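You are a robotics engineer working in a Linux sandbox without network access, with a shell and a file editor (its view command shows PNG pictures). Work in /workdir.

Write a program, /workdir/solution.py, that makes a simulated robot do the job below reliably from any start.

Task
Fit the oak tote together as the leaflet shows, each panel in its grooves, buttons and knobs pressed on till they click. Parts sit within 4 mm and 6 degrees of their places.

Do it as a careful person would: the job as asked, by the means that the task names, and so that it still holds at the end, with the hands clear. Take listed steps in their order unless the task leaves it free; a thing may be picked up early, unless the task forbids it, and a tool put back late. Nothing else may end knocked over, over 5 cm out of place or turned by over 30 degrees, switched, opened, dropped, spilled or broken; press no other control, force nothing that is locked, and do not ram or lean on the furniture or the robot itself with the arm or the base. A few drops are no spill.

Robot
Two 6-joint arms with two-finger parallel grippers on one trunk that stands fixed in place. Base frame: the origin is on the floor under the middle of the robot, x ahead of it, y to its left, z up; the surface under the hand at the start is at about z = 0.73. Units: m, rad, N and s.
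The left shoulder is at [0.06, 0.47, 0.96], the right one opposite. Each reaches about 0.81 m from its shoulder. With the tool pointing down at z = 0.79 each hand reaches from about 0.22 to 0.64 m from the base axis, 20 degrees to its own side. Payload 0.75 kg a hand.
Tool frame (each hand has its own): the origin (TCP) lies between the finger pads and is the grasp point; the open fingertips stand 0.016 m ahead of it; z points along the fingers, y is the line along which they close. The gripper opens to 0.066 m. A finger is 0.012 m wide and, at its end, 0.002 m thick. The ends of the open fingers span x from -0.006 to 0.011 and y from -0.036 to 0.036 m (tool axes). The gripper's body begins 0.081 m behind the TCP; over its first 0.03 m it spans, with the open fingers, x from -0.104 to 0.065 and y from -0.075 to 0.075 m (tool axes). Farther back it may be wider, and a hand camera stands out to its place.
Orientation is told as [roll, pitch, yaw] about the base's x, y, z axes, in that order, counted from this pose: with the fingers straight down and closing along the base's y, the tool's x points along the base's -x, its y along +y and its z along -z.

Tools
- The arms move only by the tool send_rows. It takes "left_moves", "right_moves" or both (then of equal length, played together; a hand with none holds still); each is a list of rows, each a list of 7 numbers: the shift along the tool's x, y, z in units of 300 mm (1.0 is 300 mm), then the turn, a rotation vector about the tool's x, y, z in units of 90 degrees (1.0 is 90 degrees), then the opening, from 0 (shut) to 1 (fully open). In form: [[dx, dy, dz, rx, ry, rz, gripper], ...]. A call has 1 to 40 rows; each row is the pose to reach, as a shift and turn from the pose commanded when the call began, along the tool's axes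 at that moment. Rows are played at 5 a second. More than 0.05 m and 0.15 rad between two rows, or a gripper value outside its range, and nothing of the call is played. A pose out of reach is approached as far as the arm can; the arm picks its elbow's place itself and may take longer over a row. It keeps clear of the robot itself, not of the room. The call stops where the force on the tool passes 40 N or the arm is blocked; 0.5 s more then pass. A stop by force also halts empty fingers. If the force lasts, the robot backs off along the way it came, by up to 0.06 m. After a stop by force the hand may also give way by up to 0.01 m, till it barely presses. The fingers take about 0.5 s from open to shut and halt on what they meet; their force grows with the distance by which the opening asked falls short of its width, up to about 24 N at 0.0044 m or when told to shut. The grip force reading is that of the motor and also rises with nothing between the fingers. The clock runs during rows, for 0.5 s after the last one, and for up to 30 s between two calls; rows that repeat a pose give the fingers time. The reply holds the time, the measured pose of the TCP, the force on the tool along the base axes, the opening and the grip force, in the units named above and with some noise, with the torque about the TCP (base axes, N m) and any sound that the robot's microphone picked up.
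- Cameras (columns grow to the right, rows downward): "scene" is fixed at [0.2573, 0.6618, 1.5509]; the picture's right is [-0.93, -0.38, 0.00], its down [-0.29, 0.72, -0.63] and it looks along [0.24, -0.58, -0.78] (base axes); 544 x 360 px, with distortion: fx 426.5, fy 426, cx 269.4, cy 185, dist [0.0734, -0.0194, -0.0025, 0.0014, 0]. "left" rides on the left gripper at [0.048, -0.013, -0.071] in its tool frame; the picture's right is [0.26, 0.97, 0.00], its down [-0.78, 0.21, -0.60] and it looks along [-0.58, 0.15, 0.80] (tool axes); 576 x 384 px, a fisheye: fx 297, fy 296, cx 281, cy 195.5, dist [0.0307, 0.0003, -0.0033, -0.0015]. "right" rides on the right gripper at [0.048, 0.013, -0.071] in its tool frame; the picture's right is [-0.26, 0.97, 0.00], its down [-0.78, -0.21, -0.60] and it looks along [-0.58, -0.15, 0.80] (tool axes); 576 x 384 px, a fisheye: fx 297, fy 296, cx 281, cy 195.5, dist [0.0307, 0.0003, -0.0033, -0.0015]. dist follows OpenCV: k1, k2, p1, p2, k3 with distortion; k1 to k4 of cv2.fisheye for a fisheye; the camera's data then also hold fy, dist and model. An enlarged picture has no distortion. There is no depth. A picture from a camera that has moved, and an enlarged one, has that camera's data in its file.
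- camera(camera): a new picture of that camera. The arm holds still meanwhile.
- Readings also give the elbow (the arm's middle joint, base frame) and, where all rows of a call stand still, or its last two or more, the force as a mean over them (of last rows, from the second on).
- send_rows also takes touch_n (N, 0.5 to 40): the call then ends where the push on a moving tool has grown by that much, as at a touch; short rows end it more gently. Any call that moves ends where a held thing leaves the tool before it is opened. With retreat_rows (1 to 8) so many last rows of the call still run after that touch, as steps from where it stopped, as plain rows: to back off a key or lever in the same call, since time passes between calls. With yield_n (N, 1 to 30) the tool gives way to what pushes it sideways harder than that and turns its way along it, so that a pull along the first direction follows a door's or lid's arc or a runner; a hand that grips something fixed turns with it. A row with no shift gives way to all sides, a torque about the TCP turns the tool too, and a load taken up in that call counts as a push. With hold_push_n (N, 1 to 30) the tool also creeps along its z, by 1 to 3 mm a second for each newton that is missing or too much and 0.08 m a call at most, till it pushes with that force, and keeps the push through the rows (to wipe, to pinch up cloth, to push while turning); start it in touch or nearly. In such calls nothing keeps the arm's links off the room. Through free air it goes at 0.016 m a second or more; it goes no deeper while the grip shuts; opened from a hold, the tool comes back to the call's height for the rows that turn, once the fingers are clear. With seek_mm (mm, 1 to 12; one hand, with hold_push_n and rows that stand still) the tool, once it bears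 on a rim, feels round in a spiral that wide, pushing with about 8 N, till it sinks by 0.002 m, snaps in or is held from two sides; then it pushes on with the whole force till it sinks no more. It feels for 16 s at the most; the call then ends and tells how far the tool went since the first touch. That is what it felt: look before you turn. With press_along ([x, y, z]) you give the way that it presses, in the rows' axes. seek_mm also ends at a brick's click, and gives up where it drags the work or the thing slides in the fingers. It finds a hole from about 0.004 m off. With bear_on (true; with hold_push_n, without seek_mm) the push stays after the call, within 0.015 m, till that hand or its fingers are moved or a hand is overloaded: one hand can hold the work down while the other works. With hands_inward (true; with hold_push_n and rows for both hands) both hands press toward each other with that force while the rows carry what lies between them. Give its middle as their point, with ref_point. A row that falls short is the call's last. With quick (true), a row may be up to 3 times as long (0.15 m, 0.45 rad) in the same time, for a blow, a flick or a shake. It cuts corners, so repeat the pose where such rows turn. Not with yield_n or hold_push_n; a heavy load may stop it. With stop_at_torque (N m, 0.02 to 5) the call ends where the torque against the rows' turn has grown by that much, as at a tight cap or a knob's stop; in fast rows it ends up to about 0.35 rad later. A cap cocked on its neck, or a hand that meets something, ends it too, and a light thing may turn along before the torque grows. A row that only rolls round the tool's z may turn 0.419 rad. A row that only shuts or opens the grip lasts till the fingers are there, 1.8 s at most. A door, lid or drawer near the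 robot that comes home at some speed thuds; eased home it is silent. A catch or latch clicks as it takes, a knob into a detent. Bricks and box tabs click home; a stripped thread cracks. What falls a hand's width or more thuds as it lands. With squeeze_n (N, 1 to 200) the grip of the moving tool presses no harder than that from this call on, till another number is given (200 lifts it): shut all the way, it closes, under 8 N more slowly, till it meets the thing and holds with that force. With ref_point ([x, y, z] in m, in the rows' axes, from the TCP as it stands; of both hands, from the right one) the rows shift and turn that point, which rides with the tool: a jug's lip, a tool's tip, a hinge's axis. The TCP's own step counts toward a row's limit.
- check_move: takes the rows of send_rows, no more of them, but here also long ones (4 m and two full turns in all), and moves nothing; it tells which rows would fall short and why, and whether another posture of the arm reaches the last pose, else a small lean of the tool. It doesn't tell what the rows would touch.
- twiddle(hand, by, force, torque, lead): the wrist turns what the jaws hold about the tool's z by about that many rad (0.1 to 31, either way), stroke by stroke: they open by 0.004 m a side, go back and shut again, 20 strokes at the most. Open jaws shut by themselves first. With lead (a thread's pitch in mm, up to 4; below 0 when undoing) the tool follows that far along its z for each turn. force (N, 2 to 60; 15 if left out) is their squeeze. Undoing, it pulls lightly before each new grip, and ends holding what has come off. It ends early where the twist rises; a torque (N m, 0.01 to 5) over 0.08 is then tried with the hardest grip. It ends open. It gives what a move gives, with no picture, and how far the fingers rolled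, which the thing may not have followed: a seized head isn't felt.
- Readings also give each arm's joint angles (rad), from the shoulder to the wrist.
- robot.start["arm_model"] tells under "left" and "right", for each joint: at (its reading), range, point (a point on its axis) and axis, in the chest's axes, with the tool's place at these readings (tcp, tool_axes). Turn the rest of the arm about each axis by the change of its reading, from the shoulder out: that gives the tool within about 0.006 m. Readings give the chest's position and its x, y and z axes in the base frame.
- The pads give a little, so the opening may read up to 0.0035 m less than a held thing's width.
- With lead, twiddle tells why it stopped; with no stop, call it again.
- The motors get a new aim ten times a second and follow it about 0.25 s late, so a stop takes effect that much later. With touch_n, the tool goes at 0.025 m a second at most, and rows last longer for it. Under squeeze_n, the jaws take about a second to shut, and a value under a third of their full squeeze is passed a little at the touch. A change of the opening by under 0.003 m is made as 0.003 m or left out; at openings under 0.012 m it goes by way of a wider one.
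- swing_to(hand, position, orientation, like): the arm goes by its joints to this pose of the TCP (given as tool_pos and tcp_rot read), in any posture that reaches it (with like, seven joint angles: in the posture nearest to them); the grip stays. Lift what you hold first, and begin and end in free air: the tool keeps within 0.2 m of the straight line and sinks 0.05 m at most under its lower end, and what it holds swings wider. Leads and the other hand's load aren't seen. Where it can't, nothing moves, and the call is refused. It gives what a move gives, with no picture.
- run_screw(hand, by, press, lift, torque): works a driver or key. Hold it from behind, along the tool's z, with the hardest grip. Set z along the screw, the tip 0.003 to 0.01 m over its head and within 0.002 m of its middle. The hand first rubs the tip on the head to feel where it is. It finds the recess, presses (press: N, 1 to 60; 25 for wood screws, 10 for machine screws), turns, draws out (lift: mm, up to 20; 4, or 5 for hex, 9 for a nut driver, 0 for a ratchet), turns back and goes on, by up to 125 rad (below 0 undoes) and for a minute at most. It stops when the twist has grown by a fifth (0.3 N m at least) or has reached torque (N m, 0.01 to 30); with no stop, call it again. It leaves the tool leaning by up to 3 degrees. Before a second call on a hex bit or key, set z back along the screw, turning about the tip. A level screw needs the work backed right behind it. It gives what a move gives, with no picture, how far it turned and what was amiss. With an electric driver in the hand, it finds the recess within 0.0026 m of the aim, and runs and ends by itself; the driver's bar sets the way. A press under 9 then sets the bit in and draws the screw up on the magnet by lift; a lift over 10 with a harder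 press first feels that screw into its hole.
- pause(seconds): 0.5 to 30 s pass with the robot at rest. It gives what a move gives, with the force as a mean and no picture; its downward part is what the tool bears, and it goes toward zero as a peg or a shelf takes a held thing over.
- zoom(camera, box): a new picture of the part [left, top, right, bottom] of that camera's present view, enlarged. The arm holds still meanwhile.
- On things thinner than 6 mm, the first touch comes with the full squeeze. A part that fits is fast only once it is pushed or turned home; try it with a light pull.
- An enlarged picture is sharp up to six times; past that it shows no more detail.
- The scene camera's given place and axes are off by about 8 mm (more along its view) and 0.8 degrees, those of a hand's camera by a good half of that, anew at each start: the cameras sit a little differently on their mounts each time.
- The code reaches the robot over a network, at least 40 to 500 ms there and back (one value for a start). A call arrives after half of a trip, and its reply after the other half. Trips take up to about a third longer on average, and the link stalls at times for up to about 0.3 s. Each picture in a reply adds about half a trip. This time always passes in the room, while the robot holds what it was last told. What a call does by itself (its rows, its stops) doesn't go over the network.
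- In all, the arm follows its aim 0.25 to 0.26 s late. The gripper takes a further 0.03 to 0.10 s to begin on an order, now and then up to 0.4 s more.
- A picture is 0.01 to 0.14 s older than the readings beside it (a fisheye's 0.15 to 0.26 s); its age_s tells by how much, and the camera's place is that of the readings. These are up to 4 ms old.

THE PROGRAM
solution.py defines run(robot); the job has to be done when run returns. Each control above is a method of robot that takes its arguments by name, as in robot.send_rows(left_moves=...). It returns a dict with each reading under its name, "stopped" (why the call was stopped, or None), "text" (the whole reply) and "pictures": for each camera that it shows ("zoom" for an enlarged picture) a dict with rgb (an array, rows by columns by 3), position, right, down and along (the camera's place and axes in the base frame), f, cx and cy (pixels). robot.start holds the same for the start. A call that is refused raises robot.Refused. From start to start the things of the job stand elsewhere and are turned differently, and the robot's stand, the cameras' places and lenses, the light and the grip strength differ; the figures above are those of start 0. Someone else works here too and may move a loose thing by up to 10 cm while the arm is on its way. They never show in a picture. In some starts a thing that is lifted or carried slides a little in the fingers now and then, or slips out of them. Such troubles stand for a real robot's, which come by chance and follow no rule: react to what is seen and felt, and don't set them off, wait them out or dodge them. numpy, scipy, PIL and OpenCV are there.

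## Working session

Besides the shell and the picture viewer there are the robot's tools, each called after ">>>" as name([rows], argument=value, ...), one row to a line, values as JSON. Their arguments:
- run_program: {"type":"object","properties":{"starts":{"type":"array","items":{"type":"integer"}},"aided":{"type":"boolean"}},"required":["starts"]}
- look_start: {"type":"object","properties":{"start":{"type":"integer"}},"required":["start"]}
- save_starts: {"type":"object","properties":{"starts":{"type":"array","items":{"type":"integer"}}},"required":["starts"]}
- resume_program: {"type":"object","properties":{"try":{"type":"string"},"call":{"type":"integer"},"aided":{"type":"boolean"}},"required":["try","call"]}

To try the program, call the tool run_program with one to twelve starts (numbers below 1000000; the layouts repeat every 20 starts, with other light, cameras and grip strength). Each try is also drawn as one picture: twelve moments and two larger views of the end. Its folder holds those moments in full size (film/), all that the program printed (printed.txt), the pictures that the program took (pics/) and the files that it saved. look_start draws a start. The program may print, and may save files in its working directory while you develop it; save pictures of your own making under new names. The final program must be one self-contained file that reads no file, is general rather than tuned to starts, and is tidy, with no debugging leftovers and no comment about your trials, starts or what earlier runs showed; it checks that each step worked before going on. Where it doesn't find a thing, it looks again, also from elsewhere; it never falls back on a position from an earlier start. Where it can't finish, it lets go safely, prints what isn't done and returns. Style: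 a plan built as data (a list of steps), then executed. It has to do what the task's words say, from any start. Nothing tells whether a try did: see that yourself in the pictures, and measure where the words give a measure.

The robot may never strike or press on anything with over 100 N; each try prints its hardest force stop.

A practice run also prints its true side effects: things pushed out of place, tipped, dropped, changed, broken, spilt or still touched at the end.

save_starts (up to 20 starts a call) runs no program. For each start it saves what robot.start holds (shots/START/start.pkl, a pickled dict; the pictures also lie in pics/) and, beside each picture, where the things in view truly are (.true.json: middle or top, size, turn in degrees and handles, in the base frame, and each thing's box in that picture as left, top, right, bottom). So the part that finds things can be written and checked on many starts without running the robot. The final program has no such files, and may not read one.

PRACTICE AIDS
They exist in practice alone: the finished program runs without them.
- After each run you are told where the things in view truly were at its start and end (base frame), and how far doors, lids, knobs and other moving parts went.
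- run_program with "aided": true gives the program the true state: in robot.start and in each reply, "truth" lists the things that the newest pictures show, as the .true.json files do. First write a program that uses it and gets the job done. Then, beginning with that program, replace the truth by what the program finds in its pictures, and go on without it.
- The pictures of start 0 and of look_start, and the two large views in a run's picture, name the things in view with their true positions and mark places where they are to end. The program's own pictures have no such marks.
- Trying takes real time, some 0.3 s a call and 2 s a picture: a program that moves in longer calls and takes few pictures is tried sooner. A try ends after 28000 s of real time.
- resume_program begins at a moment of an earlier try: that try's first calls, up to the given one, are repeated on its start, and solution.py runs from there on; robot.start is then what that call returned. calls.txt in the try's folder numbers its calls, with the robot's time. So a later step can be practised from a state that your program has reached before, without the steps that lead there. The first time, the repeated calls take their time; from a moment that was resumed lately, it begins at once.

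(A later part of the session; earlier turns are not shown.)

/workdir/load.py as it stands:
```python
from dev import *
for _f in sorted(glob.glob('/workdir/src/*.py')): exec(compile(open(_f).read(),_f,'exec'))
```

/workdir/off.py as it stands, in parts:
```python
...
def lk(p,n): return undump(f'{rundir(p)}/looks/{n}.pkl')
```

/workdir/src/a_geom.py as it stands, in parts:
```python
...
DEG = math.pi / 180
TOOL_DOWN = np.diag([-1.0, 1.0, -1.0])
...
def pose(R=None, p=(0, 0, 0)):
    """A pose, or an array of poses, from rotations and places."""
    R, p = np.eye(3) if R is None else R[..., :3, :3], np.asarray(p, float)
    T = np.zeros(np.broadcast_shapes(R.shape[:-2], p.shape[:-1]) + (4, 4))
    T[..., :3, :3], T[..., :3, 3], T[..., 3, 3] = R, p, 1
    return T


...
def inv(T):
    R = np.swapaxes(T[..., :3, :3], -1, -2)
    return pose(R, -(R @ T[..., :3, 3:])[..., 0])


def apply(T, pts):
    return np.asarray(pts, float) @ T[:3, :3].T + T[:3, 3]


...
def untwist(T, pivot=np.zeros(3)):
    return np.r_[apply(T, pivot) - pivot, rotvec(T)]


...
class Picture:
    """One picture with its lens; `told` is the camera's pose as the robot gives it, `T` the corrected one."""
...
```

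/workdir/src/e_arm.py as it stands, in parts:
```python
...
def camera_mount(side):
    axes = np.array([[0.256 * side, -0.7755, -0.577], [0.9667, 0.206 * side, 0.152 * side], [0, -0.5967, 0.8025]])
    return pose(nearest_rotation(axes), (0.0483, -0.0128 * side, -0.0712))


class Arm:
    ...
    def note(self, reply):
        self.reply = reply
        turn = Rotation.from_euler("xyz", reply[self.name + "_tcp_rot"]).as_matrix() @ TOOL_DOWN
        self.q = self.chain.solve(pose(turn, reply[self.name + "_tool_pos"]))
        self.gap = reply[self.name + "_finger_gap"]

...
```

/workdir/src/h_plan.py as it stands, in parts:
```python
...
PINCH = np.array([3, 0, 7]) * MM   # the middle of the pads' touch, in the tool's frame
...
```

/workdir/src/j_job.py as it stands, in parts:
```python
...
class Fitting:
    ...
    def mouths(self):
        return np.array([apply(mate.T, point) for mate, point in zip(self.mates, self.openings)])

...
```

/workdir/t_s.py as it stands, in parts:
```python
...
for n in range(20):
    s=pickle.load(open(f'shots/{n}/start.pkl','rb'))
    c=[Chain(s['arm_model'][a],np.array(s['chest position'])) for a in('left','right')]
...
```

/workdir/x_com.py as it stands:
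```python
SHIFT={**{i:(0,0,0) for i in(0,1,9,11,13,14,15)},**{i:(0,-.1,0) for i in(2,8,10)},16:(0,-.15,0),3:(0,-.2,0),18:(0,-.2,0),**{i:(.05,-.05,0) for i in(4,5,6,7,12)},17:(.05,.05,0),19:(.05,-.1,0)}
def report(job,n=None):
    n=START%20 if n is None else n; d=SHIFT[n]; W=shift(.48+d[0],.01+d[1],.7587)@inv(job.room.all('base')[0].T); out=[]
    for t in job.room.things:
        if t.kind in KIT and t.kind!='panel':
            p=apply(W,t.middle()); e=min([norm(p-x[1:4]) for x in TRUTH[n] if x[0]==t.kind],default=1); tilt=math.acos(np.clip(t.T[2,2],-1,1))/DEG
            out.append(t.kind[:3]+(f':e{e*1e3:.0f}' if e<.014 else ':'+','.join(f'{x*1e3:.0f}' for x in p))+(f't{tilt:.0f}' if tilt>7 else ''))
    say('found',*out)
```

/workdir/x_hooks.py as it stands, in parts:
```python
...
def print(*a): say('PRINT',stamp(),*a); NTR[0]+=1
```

View /workdir/tmp/a.png

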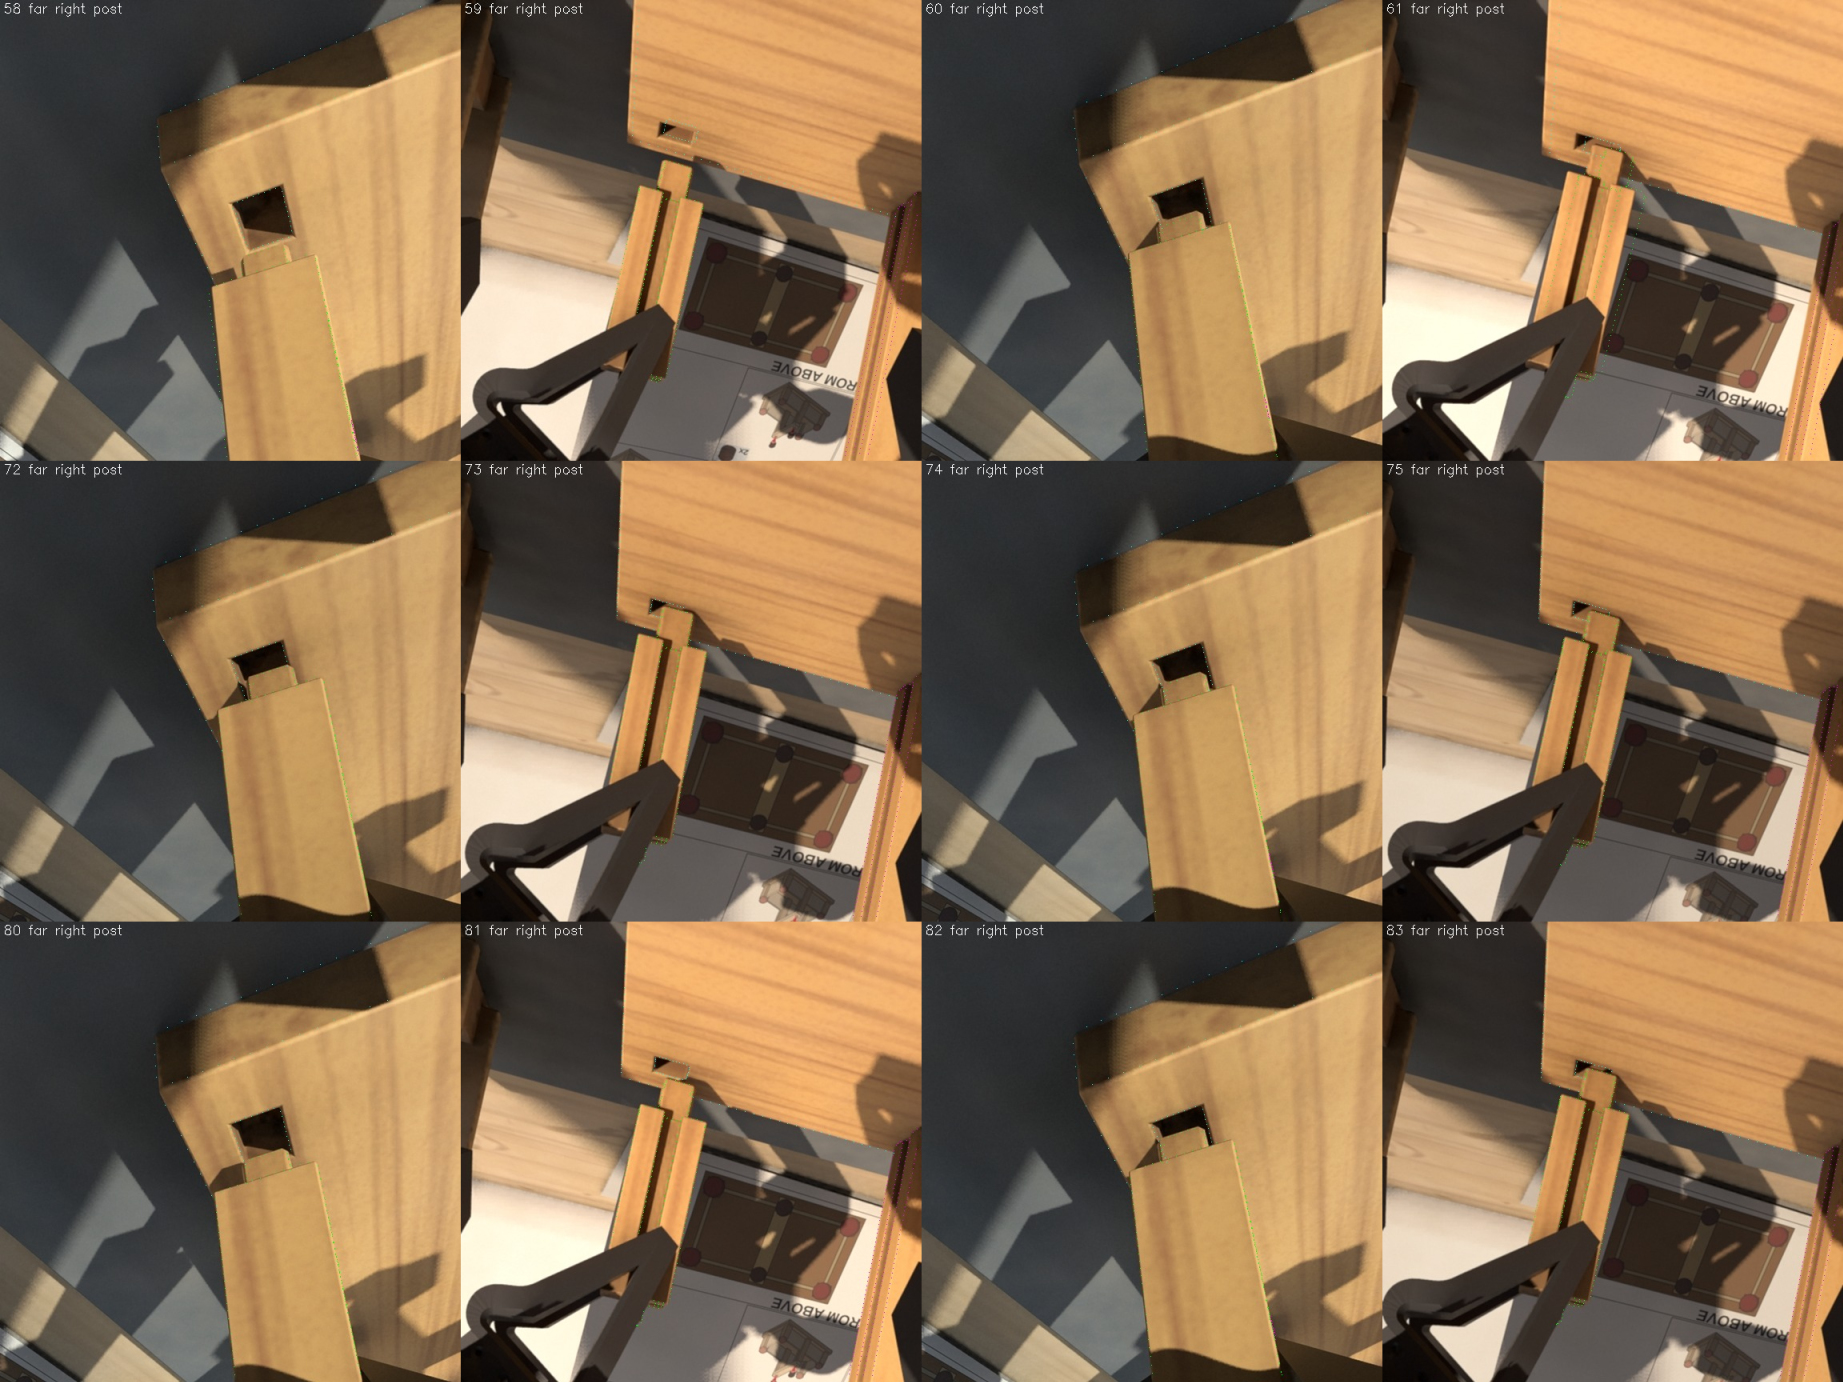

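```bash
cd /workdir && cat x_hooks.py | head -150; cat off.py
```

```text
@hook(Hands,'locate')
def _(old,s,thing,pics,*a,**k):
    f=old(s,thing,pics,*a,**k)
    if sys._getframe(2).f_code.co_name in('take','push'):
        n=show('take',pics[0],[(thing.shape,f.motion@thing.T)],s.room.solids([thing])); say(f'  see v{n}',tw(untwist(f.motion,thing.middle())),f'{f.score:.2f}/{f.support:.0f}')
    else: HOLDS.append(f)
    return f
HOLDS=[]
@hook(Hands,'find_hold')
def _(old,s,arm,pics,ways):
    h=arm.hold; HOLDS.clear()
    if ways>1 and len(pics)==1: os.makedirs('holds',exist_ok=True); dump((s,arm,pics),f'holds/{NSH[0]+1}.pkl')
    r=old(s,arm,pics,ways); n=0
    if ways>1 and len(pics)==1: n=show('hold',pics[0],[arm.held.solid()])
    if ways>1 or ways and slip(h,arm.hold)>.5: say(f'  hold v{n}','own' if pics[-1].arm is arm else 'side' if len(pics)==1 else 'both','SLIP'*int(slip(h,arm.hold)>1),tw(untwist(arm.hold@inv(h),PINCH)),*[f'{f.score:.2f}/{f.worth:.0f}' for f in (HOLDS[0],HOLDS[-1])],f'gap {arm.gap*1e3:.1f}')
    return r
@hook(Hands,'pick')
def _(old,s,arm,thing,G,c):
    say(stamp(),'pick',arm.name,thing.kind,np.round(thing.T[:3,3]*1e3),gname(G),np.round(rotvec(c.skew)[[0,2]]/DEG) if c.askew else '','^'*(c.higher>0)+'|'*(c.slack<.009)+' LOWERED'*c.lowered,f'room {arm.room(c.tool(thing.T@G)):.2f}'); return old(s,arm,thing,G,c)
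@hook(Arm,'grip')
def _(old,s,o,*a):
    if o==0: say('  shut',tw(untwist(s.tool()@inv(s.tool(s.want)),s.tool()[:3,3])),brief(s))
    return old(s,o,*a)
@hook(Hands,'hand_over')
def _(old,s,arm,G,place):
    say(stamp(),'hand over from',arm.name,gname(G),'at',np.round(place[:3,3]*1e3)); return old(s,arm,G,place)
@hook(Hands,'sight')
def _(old,s,arm,thing):
    T=thing.T; p=thing.middle()
    try: old(s,arm,thing)
    finally: say(stamp(),'sight',thing.kind,(thing.middle()-p)*1e3,f'{turn_between(T,thing.T)/DEG:.0f}deg tilt {math.acos(min(1,thing.T[2,2]))/DEG:.0f}',FITS[-1])
FITS=['']
_best_fit=best_fit
def best_fit(pics,solids,kind,*a,**k):
    score,T=_best_fit(pics,solids,kind,*a,**k)
    if sys._getframe(1).f_code.co_name in('sight','measure') and len(pics)>1:
        FITS.append(f'{score:.2f} v{[show(kind,p,[(SHAPES[kind],T)],solids) for p in pics]}')
    return score,T
@hook(Job,'measure')
def _(old,s,step):
    r=None
    try: r=old(s,step); return r
    finally: say(stamp(),'measure',None if r is None else tw(untwist(r)),FITS[-1],'clicked'*step.clicks*(step.name in s.tote and s.tote[step.name].clicked))
@hook(Fitting,'reckon')
def _(old,s,pics,pivot):
    T=s.job.tote['base'].T; shown=old(s,pics,pivot); os.makedirs('looks',exist_ok=True); s.pics=pics
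    things=[s.thing]+s.mates+[p for p in s.job.tote.values() if p not in s.mates]
    ns=[show(s.step.name,pic,[t.solid() for t in things],s.room.solids(things)) for pic in pics]
    dump(s,f'looks/{ns[0]}.pkl'); s.pics=None
    say(f'  look v{ns}','miss',*(s.misses()*1e3),'rot',rotvec(inv(s.goal())@s.thing.T)/DEG,'sc',np.round(np.array(list(shown.values()))*100).astype(int),'tote',tw(untwist(s.job.tote['base'].T@inv(T),pivot))[:3],brief(s.arm))
    Fitting.now=s; return shown
def now(arm): return (*(Fitting.now.misses()*1e3),) if arm.held else ()
@hook(Arm,'edge_in')
def _(old,s,T,point,*a):
    n=ROB[0].n; old(s,T,point,*a); say('  edged',ROB[0].n-n,*now(s),tw(untwist(s.tool()@inv(T),apply(T,point))),brief(s))
@hook(Arm,'plunge')
def _(old,s,T,point,*a):
    n=ROB[0].n; r=old(s,T,point,*a); say('  plunged',ROB[0].n-n,*now(s),brief(s)); return r
@hook(Arm,'bear_down')
def _(old,s,T,point,most,done):
    log=[]; f0=np.array(s.reply[s.name+'_contact_force']); rec=[]
    def spy(h):
        d=(apply(s.tool(),point)-apply(T,point))*1e3; log.append(f"{d[0]:.1f},{d[1]:.1f},{d[2]:.1f}:{s.reply[s.name+'_contact_force'][2]-f0[2]:.0f}"+'*'*s.snaps)
        rec.append((s.chain.solve(s.aim),s.q,s.reply[s.name+'_contact_force'],s.chain.jacobian(s.q))); return done(h)
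    old(s,T,point,most,spy); say('  bore',*log); pickle.dump(rec,open(f'bore{ROB[0].n}.pkl','wb'))
@hook(Fitting,'seat')
def _(old,s):
    n=ROB[0].n; r=old(s); say('  seated',ROB[0].n-n,*((s.misses()+np.outer(s.heights,UP))*1e3),brief(s.arm)); return r
@hook(Fitting,'run')
def _(old,s):
    say(stamp(),'fit',s.arm.name,gname(shift(*-s.goal()[:3,3])@s.tool_at(0)),f'drop {s.drop*1e3:.0f} room {s.arm.room(s.tool_at(s.drop)):.2f}'); return old(s)
@hook(Hands,'set_down')
def _(old,s,arm,place,r):
    say(stamp(),'set down',arm.name,'at',np.round(place[:3,3]*1e3),'lying'*int(r[2,2]<.5),'lean'*int(turn_between(place,r)>.1)); return old(s,arm,place,r)
@hook(Hands,'push')
def _(old,s,thing,most,done):
    say(stamp(),'push',thing.kind,most); return old(s,thing,most,done)
@hook(Hands,'let_go')
def _(old,s,arm):
    T=arm.tool()@arm.hold; say('  let go at',T[:3,3]*1e3,rotvec(T@inv(upright((0,0,0),yaw_of(T))))[:2]/DEG,brief(arm)); return old(s,arm)
@hook(Job,'look_over')
def _(old,s):
    old(s); report(s)
LASTSTEP=[None]
@hook(Job,'do')
def _(old,s,step):
    if step is not LASTSTEP[0]: say('STEP',PLAN.index(step),step.name,stamp())
    LASTSTEP[0]=step; checkpoint(s,step.name); return old(s,step)
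@hook(Search,'find_missing')
def _(old_,s):
    room=s.room; m=missing(room); old=list(room.things)
    try: old_(s)
    finally:
        if m and len(m)<5: say(stamp(),'searched',m,'found',[(t.kind,np.round(t.middle()*1e3),round(math.acos(min(1,t.T[2,2]))/DEG)) for t in room.things if t not in old])
@hook(Job,'find_tote')
def _(old,s):
    T=s.tote['base'].T; old(s); say(stamp(),'found tote',tw(untwist(s.tote['base'].T@inv(T),T[:3,3])))
@hook(Hands,'abandon')
def _(old,s,a): say(stamp(),'ABANDON'); return old(s,a)
@hook(Hands,'inspect')
def _(old,s,arm,**k):
    h=arm.hold; n=ROB[0].n; r=old(s,arm,**k)
    if ROB[0].n>n+1: say('  hold settled',tw(untwist(arm.hold@inv(h),PINCH)))
    return r
@hook(Hands,'drag')
def _(old,s,t,w): say(stamp(),'DRAG'); old(s,t,w)
import sys
NTR=[0]
def print(*a): say('PRINT',stamp(),*a); NTR[0]+=1
# offline use of checkpoints / looks: from off import *
from load import *
import builtins
_src=open('/workdir/x_dbg.py').read().replace("open('out.txt','w')","sys.stdout").replace("cv2.imwrite(f'v{","cv2.imwrite(f'/workdir/tmp/v{")
for _c in list(globals().values()):
    if isinstance(_c,type) and _c.__name__ in globals() and _c.__module__=='load': _c.__module__=__name__
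import load as _l
exec(compile(_src,'x_dbg','exec'),_l.__dict__); exec(open('/workdir/x_truth.py').read()+open('/workdir/x_com.py').read(),_l.__dict__)
from load import *
def rundir(p): return last(int(p)) if p[0]=='-' else sorted(glob.glob(f'/workdir/runs/{p}*'))[0]
def ck(p,n): return undump(f'{rundir(p)}/ck/{n}.pkl')
def lk(p,n): return undump(f'{rundir(p)}/looks/{n}.pkl')
```

```bash
cd /workdir && cat src/c_fit.py
```

```text
# --------------------------------------------------------------------------------------
# Shapes, and fitting their edges to pictures
# --------------------------------------------------------------------------------------
class Shape:
    """Edges to be seen, convex pieces that hide what lies behind them, and boxes to keep clear of."""

    def __init__(self, spacing):
        self.spacing = spacing
        self.P, self.D, self.id = np.zeros((0, 3)), np.zeros((0, 3)), np.zeros(0, int)
        self.cores = np.zeros((0, 2, 3))
        self.hulls, self.skins = [], []
        self.bulk = Boxes()
        self.extent = np.zeros((0, 3))

    def add(self, P, D, ids):
        self.P, self.D = np.vstack([self.P, P]), np.vstack([self.D, D])
        self.id = np.r_[self.id, self.id.max(initial=-1) + 1 + ids]
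        return self

    def line(self, a, b):
        a, b = np.array(a, float), np.array(b, float)
        n = max(3, int(norm(b - a) / self.spacing))
        return self.add(a + np.outer((np.arange(n) + 1) / (n + 1), b - a), np.tile(unit(b - a), (n, 1)),
                        np.zeros(n, int))

    def loop(self, corners, z):
        for a, b in zip(corners, corners[1:] + corners[:1]):
            self.line((*a, z), (*b, z))
        return self

    def prism(self, corners, z0, z1):
        for c in corners:
            self.line((*c, z0), (*c, z1))
        return self.loop(corners, z0).loop(corners, z1)

    def ring(self, x, y, z, r):
        n = max(16, int(6.3 * r / self.spacing))
        a = np.arange(n) * 2 * math.pi / n
        return self.add(np.column_stack([x + r * np.cos(a), y + r * np.sin(a), np.full(n, z)]),
                        np.column_stack([-np.sin(a), np.cos(a), 0 * a]), np.arange(n) * 4 // n)

    def hull(self, points):
        planes = ConvexHull(points).equations
        self.hulls.append(planes[np.unique(np.round(planes, 4), axis=0, return_index=True)[1]])
        self.extent = np.vstack([self.extent, points])
        return self

    def lathe(self, profile):
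        """A convex body of revolution about the z axis, from (radius, height) pairs."""
        a = np.arange(48) * math.pi / 24
        skin = np.array([[r * math.cos(t), r * math.sin(t), z] for r, z in profile for t in a])
        self.skins.append(skin)
        return self.hull(skin[::4])

    def core(self, lo, hi):
        self.cores = np.vstack([self.cores, [[lo, hi]]])
        self.extent = np.vstack([self.extent, list(itertools.product(*zip(lo, hi)))])
        return self

    def fill(self, lo, hi):
        self.bulk += Boxes.between([lo, hi])
        return self

    def block(self, lo, hi):
        corners = [(lo[0], lo[1]), (hi[0], lo[1]), (hi[0], hi[1]), (lo[0], hi[1])]
        return self.prism(corners, lo[2], hi[2]).core(lo, hi).fill(lo, hi)

    def edges(self, eye):
        """Points, directions and line numbers of the edges as seen from `eye` (shape's frame)."""
        parts = [(self.P, self.D, self.id)]
        for k, skin in enumerate(self.skins):
            view = axes_from(skin.mean(0) - eye, unit([0.31, 0.57, 0.76]))
            flat = (skin - eye) @ view
            rim = skin[cv2.convexHull((1000 * flat[:, :2] / flat[:, 2:]).astype(np.float32), returnPoints=False)[:, 0]]
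            rim = np.vstack([rim, rim[:1]])
            steps = np.diff(rim, axis=0)
            run = np.r_[0, np.cumsum(np.linalg.norm((steps @ view)[:, :2], axis=1))]
            n = max(24, int(run[-1] / self.spacing))
            at = (np.arange(n) + 0.5) / n * run[-1]
            P = np.column_stack([np.interp(at, run, rim[:, i]) for i in range(3)])
            D = unit(steps[np.searchsorted(run, at) - 1] @ view * [1, 1, 0]) @ view.T
            parts.append((P, D, 500 + 10 * k + np.arange(n) * 8 // n))
        return [np.concatenate(x) for x in zip(*parts)]


def square(x, y, hx, hy=None):
    hy = hx if hy is None else hy
    return [(x - hx, y - hy), (x + hx, y - hy), (x + hx, y + hy), (x - hx, y + hy)]


def hidden(eye, pts, solids, slack=0.4 * MM):
    """Which points are hidden from the eye by these (shape, pose) pairs."""
    out = np.zeros(len(pts), bool)
    for shape, T in solids:
        Ti = inv(T)
        o = apply(Ti, eye)
        d = apply(Ti, pts) - o
        d[np.abs(d) < 1e-9] = 1e-9
        if len(shape.cores):
            t0 = (shape.cores[:, 0] + slack - o)[:, None] / d
            t1 = (shape.cores[:, 1] - slack - o)[:, None] / d
            enter, leave = np.minimum(t0, t1).max(2), np.maximum(t0, t1).min(2)
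            out |= ((enter < leave) & (enter < 1) & (leave > 0)).any(0)
        for planes in shape.hulls:
            rate = d @ planes[:, :3].T
            t = -(planes[:, :3] @ o + planes[:, 3] + slack) / np.where(np.abs(rate) < 1e-12, 1e-12, rate)
            enter, leave = np.where(rate < 0, t, -1).max(1), np.where(rate < 0, 9, t).min(1)
            out |= (enter < leave) & (enter < 1) & (leave > 0)
    return out


def in_view(pic, solids):
    """The solids that may show in the picture."""
    Ti, out = inv(pic.T), []
    for shape, T in solids:
        if len(shape.extent):
            C = apply(Ti @ T, shape.extent)
            uv = pic.pixels(C)
            if (C[:, 2] > 0).any() and (uv.max(0) > 0).all() and (uv.min(0) < (pic.w, pic.h)).all():
                out.append((shape, T))
    return out


def sample(image, uv):
    flat = uv.reshape(len(uv), -1, 2).astype(np.float32)
    out = cv2.remap(image, flat, None, cv2.INTER_LINEAR, borderMode=cv2.BORDER_REPLICATE)
    return out.reshape(uv.shape[:-1] + image.shape[2:])


def edge_points(pic, movers, solids, limit):
    """Visible edge points of the movers: place, pixel, normal in the picture, line number."""
    eye = pic.T[:3, 3]
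    parts = []
    for k, (shape, T) in enumerate(movers):
        P, D, ids = shape.edges(apply(inv(T), eye))
        parts.append((apply(T, P), D @ T[:3, :3].T, ids + 1000 * k))
    P, D, ids = (np.concatenate(x) for x in zip(*parts))
    C = apply(inv(pic.T), P)
    uv = pic.pixels(C)
    step = pic.project(P + D * 1e-4) - uv
    size = np.linalg.norm(step, axis=1) * np.linalg.norm(C, axis=1) / pic.f[0] / 1e-4
    keep = np.flatnonzero((C[:, 2] > 0.015) & pic.inside(uv, 5) & (size > 0.2))
    cells = np.floor(uv[keep] / 3).astype(int) @ [1, 1000] + ids[keep] * 1000000
    keep = keep[np.sort(np.unique(cells, return_index=True)[1])]
    keep = keep[~hidden(eye, P[keep], movers)]
    keep = keep[~hidden(eye, P[keep], solids + [(s, pic.T @ T) for s, T in pic.screens])]
    if len(keep) > limit:
        keep = keep[np.linspace(0, len(keep) - 1, limit).astype(int)]
    tangent = unit(step[keep])
    return P[keep], uv[keep], np.column_stack([-tangent[:, 1], tangent[:, 0]]), ids[keep]


def edge_candidates(pic, uv, normal, reach, most=5):
    """For each point, the offsets along its normal at which an edge crosses, and their strengths."""
    across = np.arange(-reach - 2, reach + 3, dtype=float)
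    tangent = np.column_stack([normal[:, 1], -normal[:, 0]])
    grid = (uv[:, None, None] + normal[:, None, None] * across[None, :, None, None]
            + tangent[:, None, None] * np.array([-2.0, 0.0, 2.0])[None, None, :, None])
    strip = sample(pic.tone(), grid)
    line = strip.mean(2)
    g = np.linalg.norm(line[:, 2:] - line[:, :-2], axis=-1) / 2
    sideways = np.linalg.norm(strip[:, 2:-2, 2] - strip[:, 2:-2, 0], axis=-1) / 4
    slope = g * np.exp(line[:, 1:-1, 0])
    a, b, c, g = slope[:, :-2], slope[:, 1:-1], slope[:, 2:], g[:, 1:-1]
    strength = g ** 2 / (g ** 2 + 0.02 ** 2) * g / (g + 0.02) * g ** 2 / (g ** 2 + 1.5 * sideways ** 2 + 1e-9)
    strength *= (b > a) & (b >= c)
    offset = across[2:-2] + np.clip(0.5 * (a - c) / np.minimum(a - 2 * b + c, -1e-9), -0.5, 0.5)
    best = np.argsort(-strength, axis=1)[:, :most]
    return np.take_along_axis(offset, best, 1), np.take_along_axis(strength, best, 1)


def edge_weights(uv, normal, ids):
    """What each edge point counts: less on a long line, and less where several lines fall together in the picture."""
    _, line, counts = np.unique(ids, return_inverse=True, return_counts=True)
    i, j = KDTree(uv).query_pairs(9, output_type="ndarray").T
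    together = (np.abs(np.sum((uv[i] - uv[j]) * normal[i], 1)) < 2) & (np.abs(np.sum(normal[i] * normal[j], 1)) > 0.97)
    i, j, lines = i[together], j[together], np.eye(len(counts), dtype=bool)[line]
    lines[i, line[j]] = lines[j, line[i]] = True
    return (1 / np.sqrt(counts[line]) / lines.sum(1)).astype(np.float32)


def measure(views, movers, pivot, cov, limit, least):
    """For the visible edge points: how a motion shifts them, where edges were found beside them, and their weights."""
    rows = []
    for pic, solids in views:
        P, uv, normal, ids = edge_points(pic, movers, solids, limit)
        if len(P) < 4:
            continue
        slope = np.stack([np.sum((pic.project(P + e * 1e-5) - uv) * normal, 1) for e in np.eye(3)], 1) / 1e-5
        J = np.hstack([slope, np.cross(P - pivot, slope)])
        reach = int(np.clip(2.5 * np.percentile(np.sqrt(np.sum(J @ cov * J, 1)), 90), least, 45))
        offset, strength = edge_candidates(pic, uv, normal, reach, 3 + reach // 6)
        pad = ((0, 0), (0, 10 - offset.shape[1]))
        rows.append((J, np.pad(offset, pad), np.pad(strength, pad), edge_weights(uv, normal, ids)))
    if not rows:
        return None
    J, offset, strength, weight = (np.concatenate(x) for x in zip(*rows))
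    used = strength.any(0)
    return (J, offset[:, used], strength[:, used], weight) if used.any() else None


def climb(J, offset, strength, weight, starts, widths, pull):
    """Moves many guesses at once uphill on the edge agreement; `pull` is the prior's whitened mean."""
    x = starts.astype(np.float32)
    J, offset, strength = (v.astype(np.float32) for v in (J, offset, strength))
    JJ = (J[:, :, None] * J[:, None, :]).reshape(len(J), 36)
    for width in widths:
        r = offset[None] - (x @ J.T)[..., None]
        w = strength * np.exp(np.maximum(-0.5 / width ** 2 * r * r, -20))
        total = w.sum(2)
        k = weight / (total + 0.15) / width ** 2
        H = ((k * total) @ JJ).reshape(-1, 6, 6).astype(float) + np.eye(6)
        x = (x + np.linalg.solve(H, ((k * (w * r).sum(2)) @ J - (x - pull))[..., None])[..., 0]).astype(np.float32)
    r = offset[None] - (x @ J.T)[..., None]
    agree = (strength * np.exp(np.maximum(-0.5 / widths[-1] ** 2 * r * r, -20))).max(2)
    return x, H, agree


class Fit:
    """Finds the rigid motion that lays the movers' edges on those in the pictures.

    `cov` is the covariance of that motion (shift, then turn about `pivot`, in base axes).
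    `score` is the share of the edges that were found, `support` their amount, `worth` what it has beyond chance,
    and `info` the inverse covariance."""

    def __init__(self, pics, movers, solids, pivot, cov, guesses=60, limit=260):
        self.pivot = pivot = np.array(pivot, float)
        self.motion, self.twist, self.info, self.cov = np.eye(4), np.zeros(6), np.zeros((6, 6)), cov
        self.score = self.support = self.worth = 0.0
        views = [(pic, in_view(pic, solids)) for pic in pics]
        values, vectors = np.linalg.eigh(cov)
        root = vectors * np.sqrt(np.maximum(values, 1e-14))
        total = np.zeros(6)
        for stage in range(3):
            now = twist(total, pivot)
            data = measure(views, [(s, now @ T) for s, T in movers], pivot + total[:3],
                           cov * (1, 0.01, 0)[stage], limit * (1, 2, 2)[stage], (4, 5, 3)[stage])
            if data is None:
                return
            J, offset, strength, weight = data
            J, pull = J @ root, np.linalg.solve(root, -total)
            starts, widths = np.zeros((1, 6)), (1.5, 1.2, 1.0, 1.0) if stage == 1 else (1.0, 0.8, 0.8, 0.8)
            if stage == 0:
                starts = np.random.default_rng(0).normal(size=(guesses, 6)) * np.linspace(0, 1.2, guesses)[:, None]
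                widths = np.geomspace(np.clip(0.35 * np.median(np.linalg.norm(J, axis=1)), 1.5, 6), 1.1, 9)
            x, H, agree = climb(J, offset, strength, weight, starts, widths, pull)
            best = int(np.argmax(agree @ weight - 0.25 * np.sum((x - pull) ** 2, 1)))
            step = root @ x[best]
            total = np.r_[total[:3] + step[:3], rotvec(rot(step[3:]) @ rot(total[3:]))]
        unroot = np.linalg.inv(root)
        self.motion, self.twist = twist(total, pivot), total
        self.info = unroot.T @ (H[best] - np.eye(6)) @ unroot
        self.cov = root @ np.linalg.inv(H[best]) @ root.T
        self.support = float(agree[best] @ weight)
        self.score, self.worth = self.support / float(weight.sum()), self.support - 0.2 * float(weight.sum())


def fit_from(starts, pics, movers, solids, pivot, cov, guesses=60):
    """The best of the fits that begin with each of these motions."""
    fits = [Fit(pics, [(shape, start @ T) for shape, T in movers], solids, pivot, cov, guesses) for start in starts]
    found, start = max(zip(fits, starts), key=lambda pair: pair[0].worth)
    found.motion = found.motion @ start
    return found


def worth(found):
    return found.worth


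def clearer(likely, other):
    """The likely fit, unless the other one is clearly better."""
    return other if other.worth > 1.1 * likely.worth + 0.6 else likely


class Belief:
    """A joint Gaussian over small motions about one pivot, narrowed picture by picture. Each motion moves a group of
    things, or a picture's camera; `priors` holds each group with the covariance of its motion."""

    def __init__(self, pivot, priors):
        self.pivot, self.groups, self.cov = pivot, [group for group, _ in priors], block_diag(*(cov for _, cov in priors))

    def observe(self, pic, things, solids):
        """Fits things that move together to a picture and, if the fit is good, moves all by it. Gives the fit's score."""
        A = np.kron([[(things[0] in group) - (pic in group) for group in self.groups]], np.eye(6))
        before = A @ self.cov @ A.T + spread((0.12, 0.12, 1), 0.2, axes_from(self.pivot - pic.T[:3, 3], pic.T[:3, 1]))
        found = Fit([pic], [thing.solid() for thing in things], solids, self.pivot, before)
        if found.score > 0.3 and found.support > 3:
            gain = self.cov @ A.T @ np.linalg.inv(before)
            self.cov = self.cov + gain @ (found.cov - before) @ gain.T
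            for group, step in zip(self.groups, (gain @ found.twist).reshape(-1, 6)):
                for member in group:
                    member.T = twist(step, self.pivot) @ member.T
        return found.score
```

```bash
cd /workdir && export OMP_NUM_THREADS=1 OPENBLAS_NUM_THREADS=1 && cat > tmp/q1.py <<'E'
from off import *
np.set_printoptions(precision=1,suppress=True,linewidth=200)
h0=None
for n in range(54,84,2):
    s=lk('035_start94',n); arm=s.arm
    if h0 is None: h0=s.hold
    tool=arm.tool(s.pics[0].q)
    print(n,'hold',untwist(arm.hold@inv(h0),PINCH)*np.repeat((1e3,1/DEG),3),'lead in tool',(apply(arm.hold,s.leads[0])-apply(h0,s.leads[0]))*1e3,'pic.q-q',(s.pics[0].q-arm.q)*1e3,'mouth',s.mouths()[0]*1e3,'cam1',untwist(s.pics[1].T@inv(s.watcher.tool(s.pics[1].q)@s.watcher.mount),s.mouths()[0])*np.repeat((1e3,1/DEG),3))
print(arm.errors*1e3, arm.partner.errors*1e3)
for a in (arm,arm.partner): print(untwist(a.mount@inv(a.told_mount),a.told_mount[:3,3])*np.repeat((1e3,1/DEG),3))
print(tool)
E
python tmp/q1.py 2>&1 | tail -30 || true; cp tmp/q1.py ./t_q.py; python t_q.py
```

```text
54 hold [ 0.1  0.4  0.4  0.2 -0.1 -0.5] lead in tool [ 0.  -0.2  0.5] pic.q-q [  5.7  12.  -21.   -4.1   2.1  12.3] mouth [ 536.  -102.8  758.9] cam1 [ 0.1  3.4 -1.1 -0.1  0.  -0. ]
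56 hold [ 0.3  0.6  0.4 -0.  -0.3 -0.9] lead in tool [-0.  -0.1  0.7] pic.q-q [  6.2  11.9 -22.1  -6.    4.8  13.6] mouth [ 535.8 -102.6  758.7] cam1 [-0.1  3.6 -1.4 -0.1  0.  -0. ]
58 hold [ 0.4  0.2 -1.1 -0.5 -0.3 -0.9] lead in tool [ 0.1 -0.1 -0.9] pic.q-q [  6.4  10.5 -19.6  -5.6   2.3  13. ] mouth [ 536.  -102.   758.2] cam1 [ 0.2  2.4 -0.  -0.2 -0.  -0.1]
60 hold [ 0.9  0.1  0.8 -0.9 -1.7 -0.8] lead in tool [-0.7  0.3  2.1] pic.q-q [  5.7  11.8 -22.4  -4.4   5.8  12.2] mouth [ 535.9 -102.4  758. ] cam1 [-1.   0.5 -1.3  0.1  0.   0.1]
62 hold [ 0.5  0.5 -1.7 -1.3  0.  -0.9] lead in tool [ 0.5  1.  -1.7] pic.q-q [  5.8   9.3 -17.7  -3.1   2.5  10.4] mouth [ 535.9 -102.   758. ] cam1 [-0.3  2.   0.2 -0.2  0.  -0.1]
64 hold [ 0.6 -0.  -3.3 -0.9  0.4 -0.7] lead in tool [ 1.   0.3 -3.6] pic.q-q [  5.9  11.3 -20.3  -5.8   4.1  13.7] mouth [ 536.  -102.   757.9] cam1 [ 0.3  1.5  0.9 -0.1  0.1  0.1]
66 hold [ 0.7  0.  -3.  -1.2  0.4 -1. ] lead in tool [ 1.   0.4 -3.3] pic.q-q [  5.9  11.6 -21.7  -4.4   5.3  12.3] mouth [ 536.3 -101.8  757.9] cam1 [ 0.4  1.4  0.8 -0.1  0.1 -0.1]
68 hold [ 0.   0.5 -2.1 -1.1  1.7 -0.5] lead in tool [ 1.6  1.1 -3.4] pic.q-q [  5.5  12.1 -23.   -5.2   6.2  12.7] mouth [ 536.2 -101.8  757.9] cam1 [-0.1  2.1  0.6 -0.2  0.1  0.1]
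70 hold [ 0.5  0.4 -1.4 -0.7  0.6 -0.7] lead in tool [ 1.1  0.5 -1.9] pic.q-q [  6.6   8.5 -17.4  -4.9   2.5  13.4] mouth [ 536.  -101.6  757.8] cam1 [-0.1  2.9 -0.3  0.1  0.  -0.1]
72 hold [-0.1  0.6  0.2 -1.2  1.8 -0.9] lead in tool [ 1.7  1.  -1.3] pic.q-q [  5.6  11.4 -21.   -4.5   4.6  12.3] mouth [ 536.2 -102.5  758.5] cam1 [-0.4  3.2 -1.3 -0.1  0.  -0.1]
74 hold [-0.2  0.6 -0.1 -1.2  2.  -0.8] lead in tool [ 1.7  1.1 -1.6] pic.q-q [  5.9  10.  -19.2  -3.5   3.7  10.7] mouth [ 536.1 -102.5  758.9] cam1 [-0.1  3.3 -0.9 -0.1  0.1 -0. ]
76 hold [-0.   0.6 -0.1 -1.3  1.9 -0.9] lead in tool [ 1.8  1.1 -1.5] pic.q-q [  5.8  11.5 -21.   -3.4   4.3  11.5] mouth [ 536.1 -102.3  758.8] cam1 [-0.5  3.5 -0.9 -0.   0.  -0.1]
78 hold [-0.1  0.6 -0.2 -1.2  2.  -0.8] lead in tool [ 1.8  1.1 -1.8] pic.q-q [  5.9  10.8 -19.1  -3.6   3.   11.4] mouth [ 535.8 -102.5  758.8] cam1 [-0.3  3.2 -1.2 -0.1  0.1  0. ]
80 hold [-0.1  0.6 -0.  -1.2  2.  -0.9] lead in tool [ 1.8  1.1 -1.6] pic.q-q [  5.8  10.8 -20.7  -4.5   4.7  11.6] mouth [ 536.3 -102.5  758.8] cam1 [-0.3  3.3 -0.9 -0.1 -0.  -0.1]
82 hold [-0.   0.6 -0.2 -1.2  2.  -0.9] lead in tool [ 1.8  1.1 -1.7] pic.q-q [  6.5   9.3 -18.1  -4.    1.8  11.9] mouth [ 536.3 -102.3  759. ] cam1 [-0.   3.5 -0.8 -0.   0.  -0. ]
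[ -4.7  -1.4   0.    4.3  -6.1   0.5   5.4  16.1 -14.4 -13.4   6.7 -17.9] [  4.7   1.4  -0.   -8.3   9.3   1.  -11.8  -1.8  -8.5  45.7  33.8   6.9]
[ 7.1 -2.  -9.4  0.5 -0.   0.1]
[-2.   3.7  0.1 -0.4 -0.1 -0.2]
[[-0.  -1.   0.   0.5]
 [-0.8  0.   0.6 -0.1]
 [-0.6 -0.  -0.8  0.8]
 [ 0.   0.   0.   1. ]]
54 hold [ 0.1  0.4  0.4  0.2 -0.1 -0.5] lead in tool [ 0.  -0.2  0.5] pic.q-q [  5.7  12.  -21.   -4.1   2.1  12.3] mouth [ 536.  -102.8  758.9] cam1 [ 0.1  3.4 -1.1 -0.1  0.  -0. ]
56 hold [ 0.3  0.6  0.4 -0.  -0.3 -0.9] lead in tool [-0.  -0.1  0.7] pic.q-q [  6.2  11.9 -22.1  -6.    4.8  13.6] mouth [ 535.8 -102.6  758.7] cam1 [-0.1  3.6 -1.4 -0.1  0.  -0. ]
58 hold [ 0.4  0.2 -1.1 -0.5 -0.3 -0.9] lead in tool [ 0.1 -0.1 -0.9] pic.q-q [  6.4  10.5 -19.6  -5.6   2.3  13. ] mouth [ 536.  -102.   758.2] cam1 [ 0.2  2.4 -0.  -0.2 -0.  -0.1]
60 hold [ 0.9  0.1  0.8 -0.9 -1.7 -0.8] lead in tool [-0.7  0.3  2.1] pic.q-q [  5.7  11.8 -22.4  -4.4   5.8  12.2] mouth [ 535.9 -102.4  758. ] cam1 [-1.   0.5 -1.3  0.1  0.   0.1]
62 hold [ 0.5  0.5 -1.7 -1.3  0.  -0.9] lead in tool [ 0.5  1.  -1.7] pic.q-q [  5.8   9.3 -17.7  -3.1   2.5  10.4] mouth [ 535.9 -102.   758. ] cam1 [-0.3  2.   0.2 -0.2  0.  -0.1]
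64 hold [ 0.6 -0.  -3.3 -0.9  0.4 -0.7] lead in tool [ 1.   0.3 -3.6] pic.q-q [  5.9  11.3 -20.3  -5.8   4.1  13.7] mouth [ 536.  -102.   757.9] cam1 [ 0.3  1.5  0.9 -0.1  0.1  0.1]
66 hold [ 0.7  0.  -3.  -1.2  0.4 -1. ] lead in tool [ 1.   0.4 -3.3] pic.q-q [  5.9  11.6 -21.7  -4.4   5.3  12.3] mouth [ 536.3 -101.8  757.9] cam1 [ 0.4  1.4  0.8 -0.1  0.1 -0.1]
68 hold [ 0.   0.5 -2.1 -1.1  1.7 -0.5] lead in tool [ 1.6  1.1 -3.4] pic.q-q [  5.5  12.1 -23.   -5.2   6.2  12.7] mouth [ 536.2 -101.8  757.9] cam1 [-0.1  2.1  0.6 -0.2  0.1  0.1]
70 hold [ 0.5  0.4 -1.4 -0.7  0.6 -0.7] lead in tool [ 1.1  0.5 -1.9] pic.q-q [  6.6   8.5 -17.4  -4.9   2.5  13.4] mouth [ 536.  -101.6  757.8] cam1 [-0.1  2.9 -0.3  0.1  0.  -0.1]
72 hold [-0.1  0.6  0.2 -1.2  1.8 -0.9] lead in tool [ 1.7  1.  -1.3] pic.q-q [  5.6  11.4 -21.   -4.5   4.6  12.3] mouth [ 536.2 -102.5  758.5] cam1 [-0.4  3.2 -1.3 -0.1  0.  -0.1]
74 hold [-0.2  0.6 -0.1 -1.2  2.  -0.8] lead in tool [ 1.7  1.1 -1.6] pic.q-q [  5.9  10.  -19.2  -3.5   3.7  10.7] mouth [ 536.1 -102.5  758.9] cam1 [-0.1  3.3 -0.9 -0.1  0.1 -0. ]
76 hold [-0.   0.6 -0.1 -1.3  1.9 -0.9] lead in tool [ 1.8  1.1 -1.5] pic.q-q [  5.8  11.5 -21.   -3.4   4.3  11.5] mouth [ 536.1 -102.3  758.8] cam1 [-0.5  3.5 -0.9 -0.   0.  -0.1]
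78 hold [-0.1  0.6 -0.2 -1.2  2.  -0.8] lead in tool [ 1.8  1.1 -1.8] pic.q-q [  5.9  10.8 -19.1  -3.6   3.   11.4] mouth [ 535.8 -102.5  758.8] cam1 [-0.3  3.2 -1.2 -0.1  0.1  0. ]
80 hold [-0.1  0.6 -0.  -1.2  2.  -0.9] lead in tool [ 1.8  1.1 -1.6] pic.q-q [  5.8  10.8 -20.7  -4.5   4.7  11.6] mouth [ 536.3 -102.5  758.8] cam1 [-0.3  3.3 -0.9 -0.1 -0.  -0.1]
82 hold [-0.   0.6 -0.2 -1.2  2.  -0.9] lead in tool [ 1.8  1.1 -1.7] pic.q-q [  6.5   9.3 -18.1  -4.    1.8  11.9] mouth [ 536.3 -102.3  759. ] cam1 [-0.   3.5 -0.8 -0.   0.  -0. ]
[ -4.7  -1.4   0.    4.3  -6.1   0.5   5.4  16.1 -14.4 -13.4   6.7 -17.9] [  4.7   1.4  -0.   -8.3   9.3   1.  -11.8  -1.8  -8.5  45.7  33.8   6.9]
[ 7.1 -2.  -9.4  0.5 -0.   0.1]
[-2.   3.7  0.1 -0.4 -0.1 -0.2]
[[-0.  -1.   0.   0.5]
 [-0.8  0.   0.6 -0.1]
 [-0.6 -0.  -0.8  0.8]
 [ 0.   0.   0.   1. ]]
```

```bash
cd /workdir && export OMP_NUM_THREADS=1 OPENBLAS_NUM_THREADS=1 && cat > t_q.py <<'E'
from off import *
np.set_printoptions(precision=1,suppress=True,linewidth=200)
import pickle
for n in range(20):
    st=pickle.load(open(f'shots/{n}/start.pkl','rb')); out=[]
    for name,side in(('left',1),('right',-1)):
        turn = Rotation.from_euler("xyz", st[name + "_tcp_rot"]).as_matrix() @ TOOL_DOWN
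        M=inv(pose(turn,st[name+'_tool_pos']))@Picture(st['pictures'][name]).told
        out.append(untwist(M@inv(camera_mount(side)),M[:3,3])*np.repeat((1e3,1/DEG),3))
    print(n,*out)
E
python t_q.py; grep -n "told" src/*.py | cut -c1-170; cat runs/035_start94/pics/000_right.json | head -c 900
```

```text
0 [ 0.2  0.6  0.9  0.1  0.  -0. ] [-0.1  0.4 -0.5  0.1  0.1  0. ]
1 [0.5 0.8 0.9 0.  0.1 0. ] [-0.   0.5 -1.   0.1 -0.1  0. ]
2 [-1.1  0.6  0.9  0.   0.1  0.1] [-0.6 -0.  -0.8  0.1  0.1  0. ]
3 [-1.  -0.4  0.9 -0.2 -0.   0.2] [-0.4 -0.9 -0.6 -0.1  0.   0.1]
4 [-0.9 -0.1  0.8 -0.  -0.1 -0.1] [-0.6 -0.3 -0.6  0.1 -0.1 -0.2]
5 [ 0.  -0.4  0.6  0.  -0.  -0.1] [ 0.3 -0.1 -0.5  0.1  0.  -0.1]
6 [-0.9  0.7  0.8 -0.1 -0.   0. ] [-0.5 -0.1 -0.6 -0.1 -0.1  0. ]
7 [-0.1  1.   1.  -0.  -0.  -0.1] [ 0.   0.1 -0.5  0.  -0.1 -0. ]
8 [ 0.4  0.   0.8  0.   0.1 -0. ] [ 0.2  0.4 -0.7  0.1  0.1  0. ]
9 [-0.2  0.9  1.   0.1  0.   0. ] [-0.3  0.3 -0.8  0.1  0.1  0.1]
10 [-0.8 -0.7  1.   0.   0.1  0. ] [-0.5 -0.5 -0.6  0.1  0.1 -0. ]
11 [-1.5  0.3  0.9  0.   0.   0. ] [-1.4 -0.2 -0.2  0.   0.   0. ]
12 [ 0.2  0.6  0.8 -0.  -0.  -0. ] [ 0.1  0.2 -0.6  0.  -0.1 -0. ]
13 [0.1 0.6 0.7 0.1 0.1 0.1] [-0.3  0.3 -0.9  0.2  0.   0.1]
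14 [-0.9  0.   0.7  0.1 -0.  -0.1] [-0.7 -0.1 -0.7  0.1 -0.   0. ]
15 [ 0.4  0.3  0.7 -0.1  0.  -0. ] [-0.5  0.2  0.  -0.  -0.  -0. ]
16 [ 0.9  0.1  0.4  0.  -0.   0. ] [-0.   0.  -0.7  0.   0.1  0. ]
17 [ 0.4  0.   0.7  0.   0.1 -0. ] [ 0.3  0.  -1.   0.   0.   0. ]
18 [-0.5  1.   0.8 -0.2  0.   0. ] [-0.4  0.2 -0.8 -0.2  0.  -0. ]
19 [-1.1 -0.   1.  -0.  -0.1 -0. ] [-0.4 -0.  -0.7  0.1 -0.1  0. ]
src/a_geom.py:146:    """The covariance of a twist about one point, told about another."""
src/a_geom.py:152:    """One picture with its lens; `told` is the camera's pose as the robot gives it, `T` the corrected one."""
src/a_geom.py:160:        self.told = pose(nearest_rotation(np.column_stack([data["right"], data["down"], data["along"]])),
src/a_geom.py:162:        self.T = self.told.copy()
src/e_arm.py:28:        self.told_mount = self.mount = camera_mount(self.side)
src/e_arm.py:207:        pic.arm, pic.gap, pic.q = self, self.gap, self.chain.solve(pic.told @ inv(self.told_mount))
src/e_arm.py:221:            pic.T, pic.screens = self.told_mount, []
src/e_arm.py:223:        found = fit_from(starts, pics, [(finger_edges(pics[0].gap), np.eye(4))], [], self.told_mount[:3, 3], spread(2.5, 0.5), 100)
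src/e_arm.py:224:        self.mount = inv(found.motion) @ self.told_mount
{"position": [0.3022, -0.0458, 1.0746], "right": [0.2517, 0.9676, -0.0161], "down": [0.7829, -0.1939, 0.5911], "along": [0.5689, -0.1614, -0.8064], "f": 297.0, "cx": 281.0, "cy": 195.5, "fy": 296.0, "dist": [0.0307, 0.0003, -0.0033, -0.0015], "model": "fisheye", "age_s": 0.194}
```

>>> save_starts(starts=[94,93,83,95,80])

```text
shots/94: start.pkl, pics/000_scene.true.json, pics/000_right.true.json, pics/000_left.true.json
shots/93: start.pkl, pics/000_scene.true.json, pics/000_right.true.json, pics/000_left.true.json
shots/83: start.pkl, pics/000_scene.true.json, pics/000_right.true.json, pics/000_left.true.json
shots/95: start.pkl, pics/000_scene.true.json, pics/000_right.true.json, pics/000_left.true.json
shots/80: start.pkl, pics/000_scene.true.json, pics/000_right.true.json, pics/000_left.true.json
```

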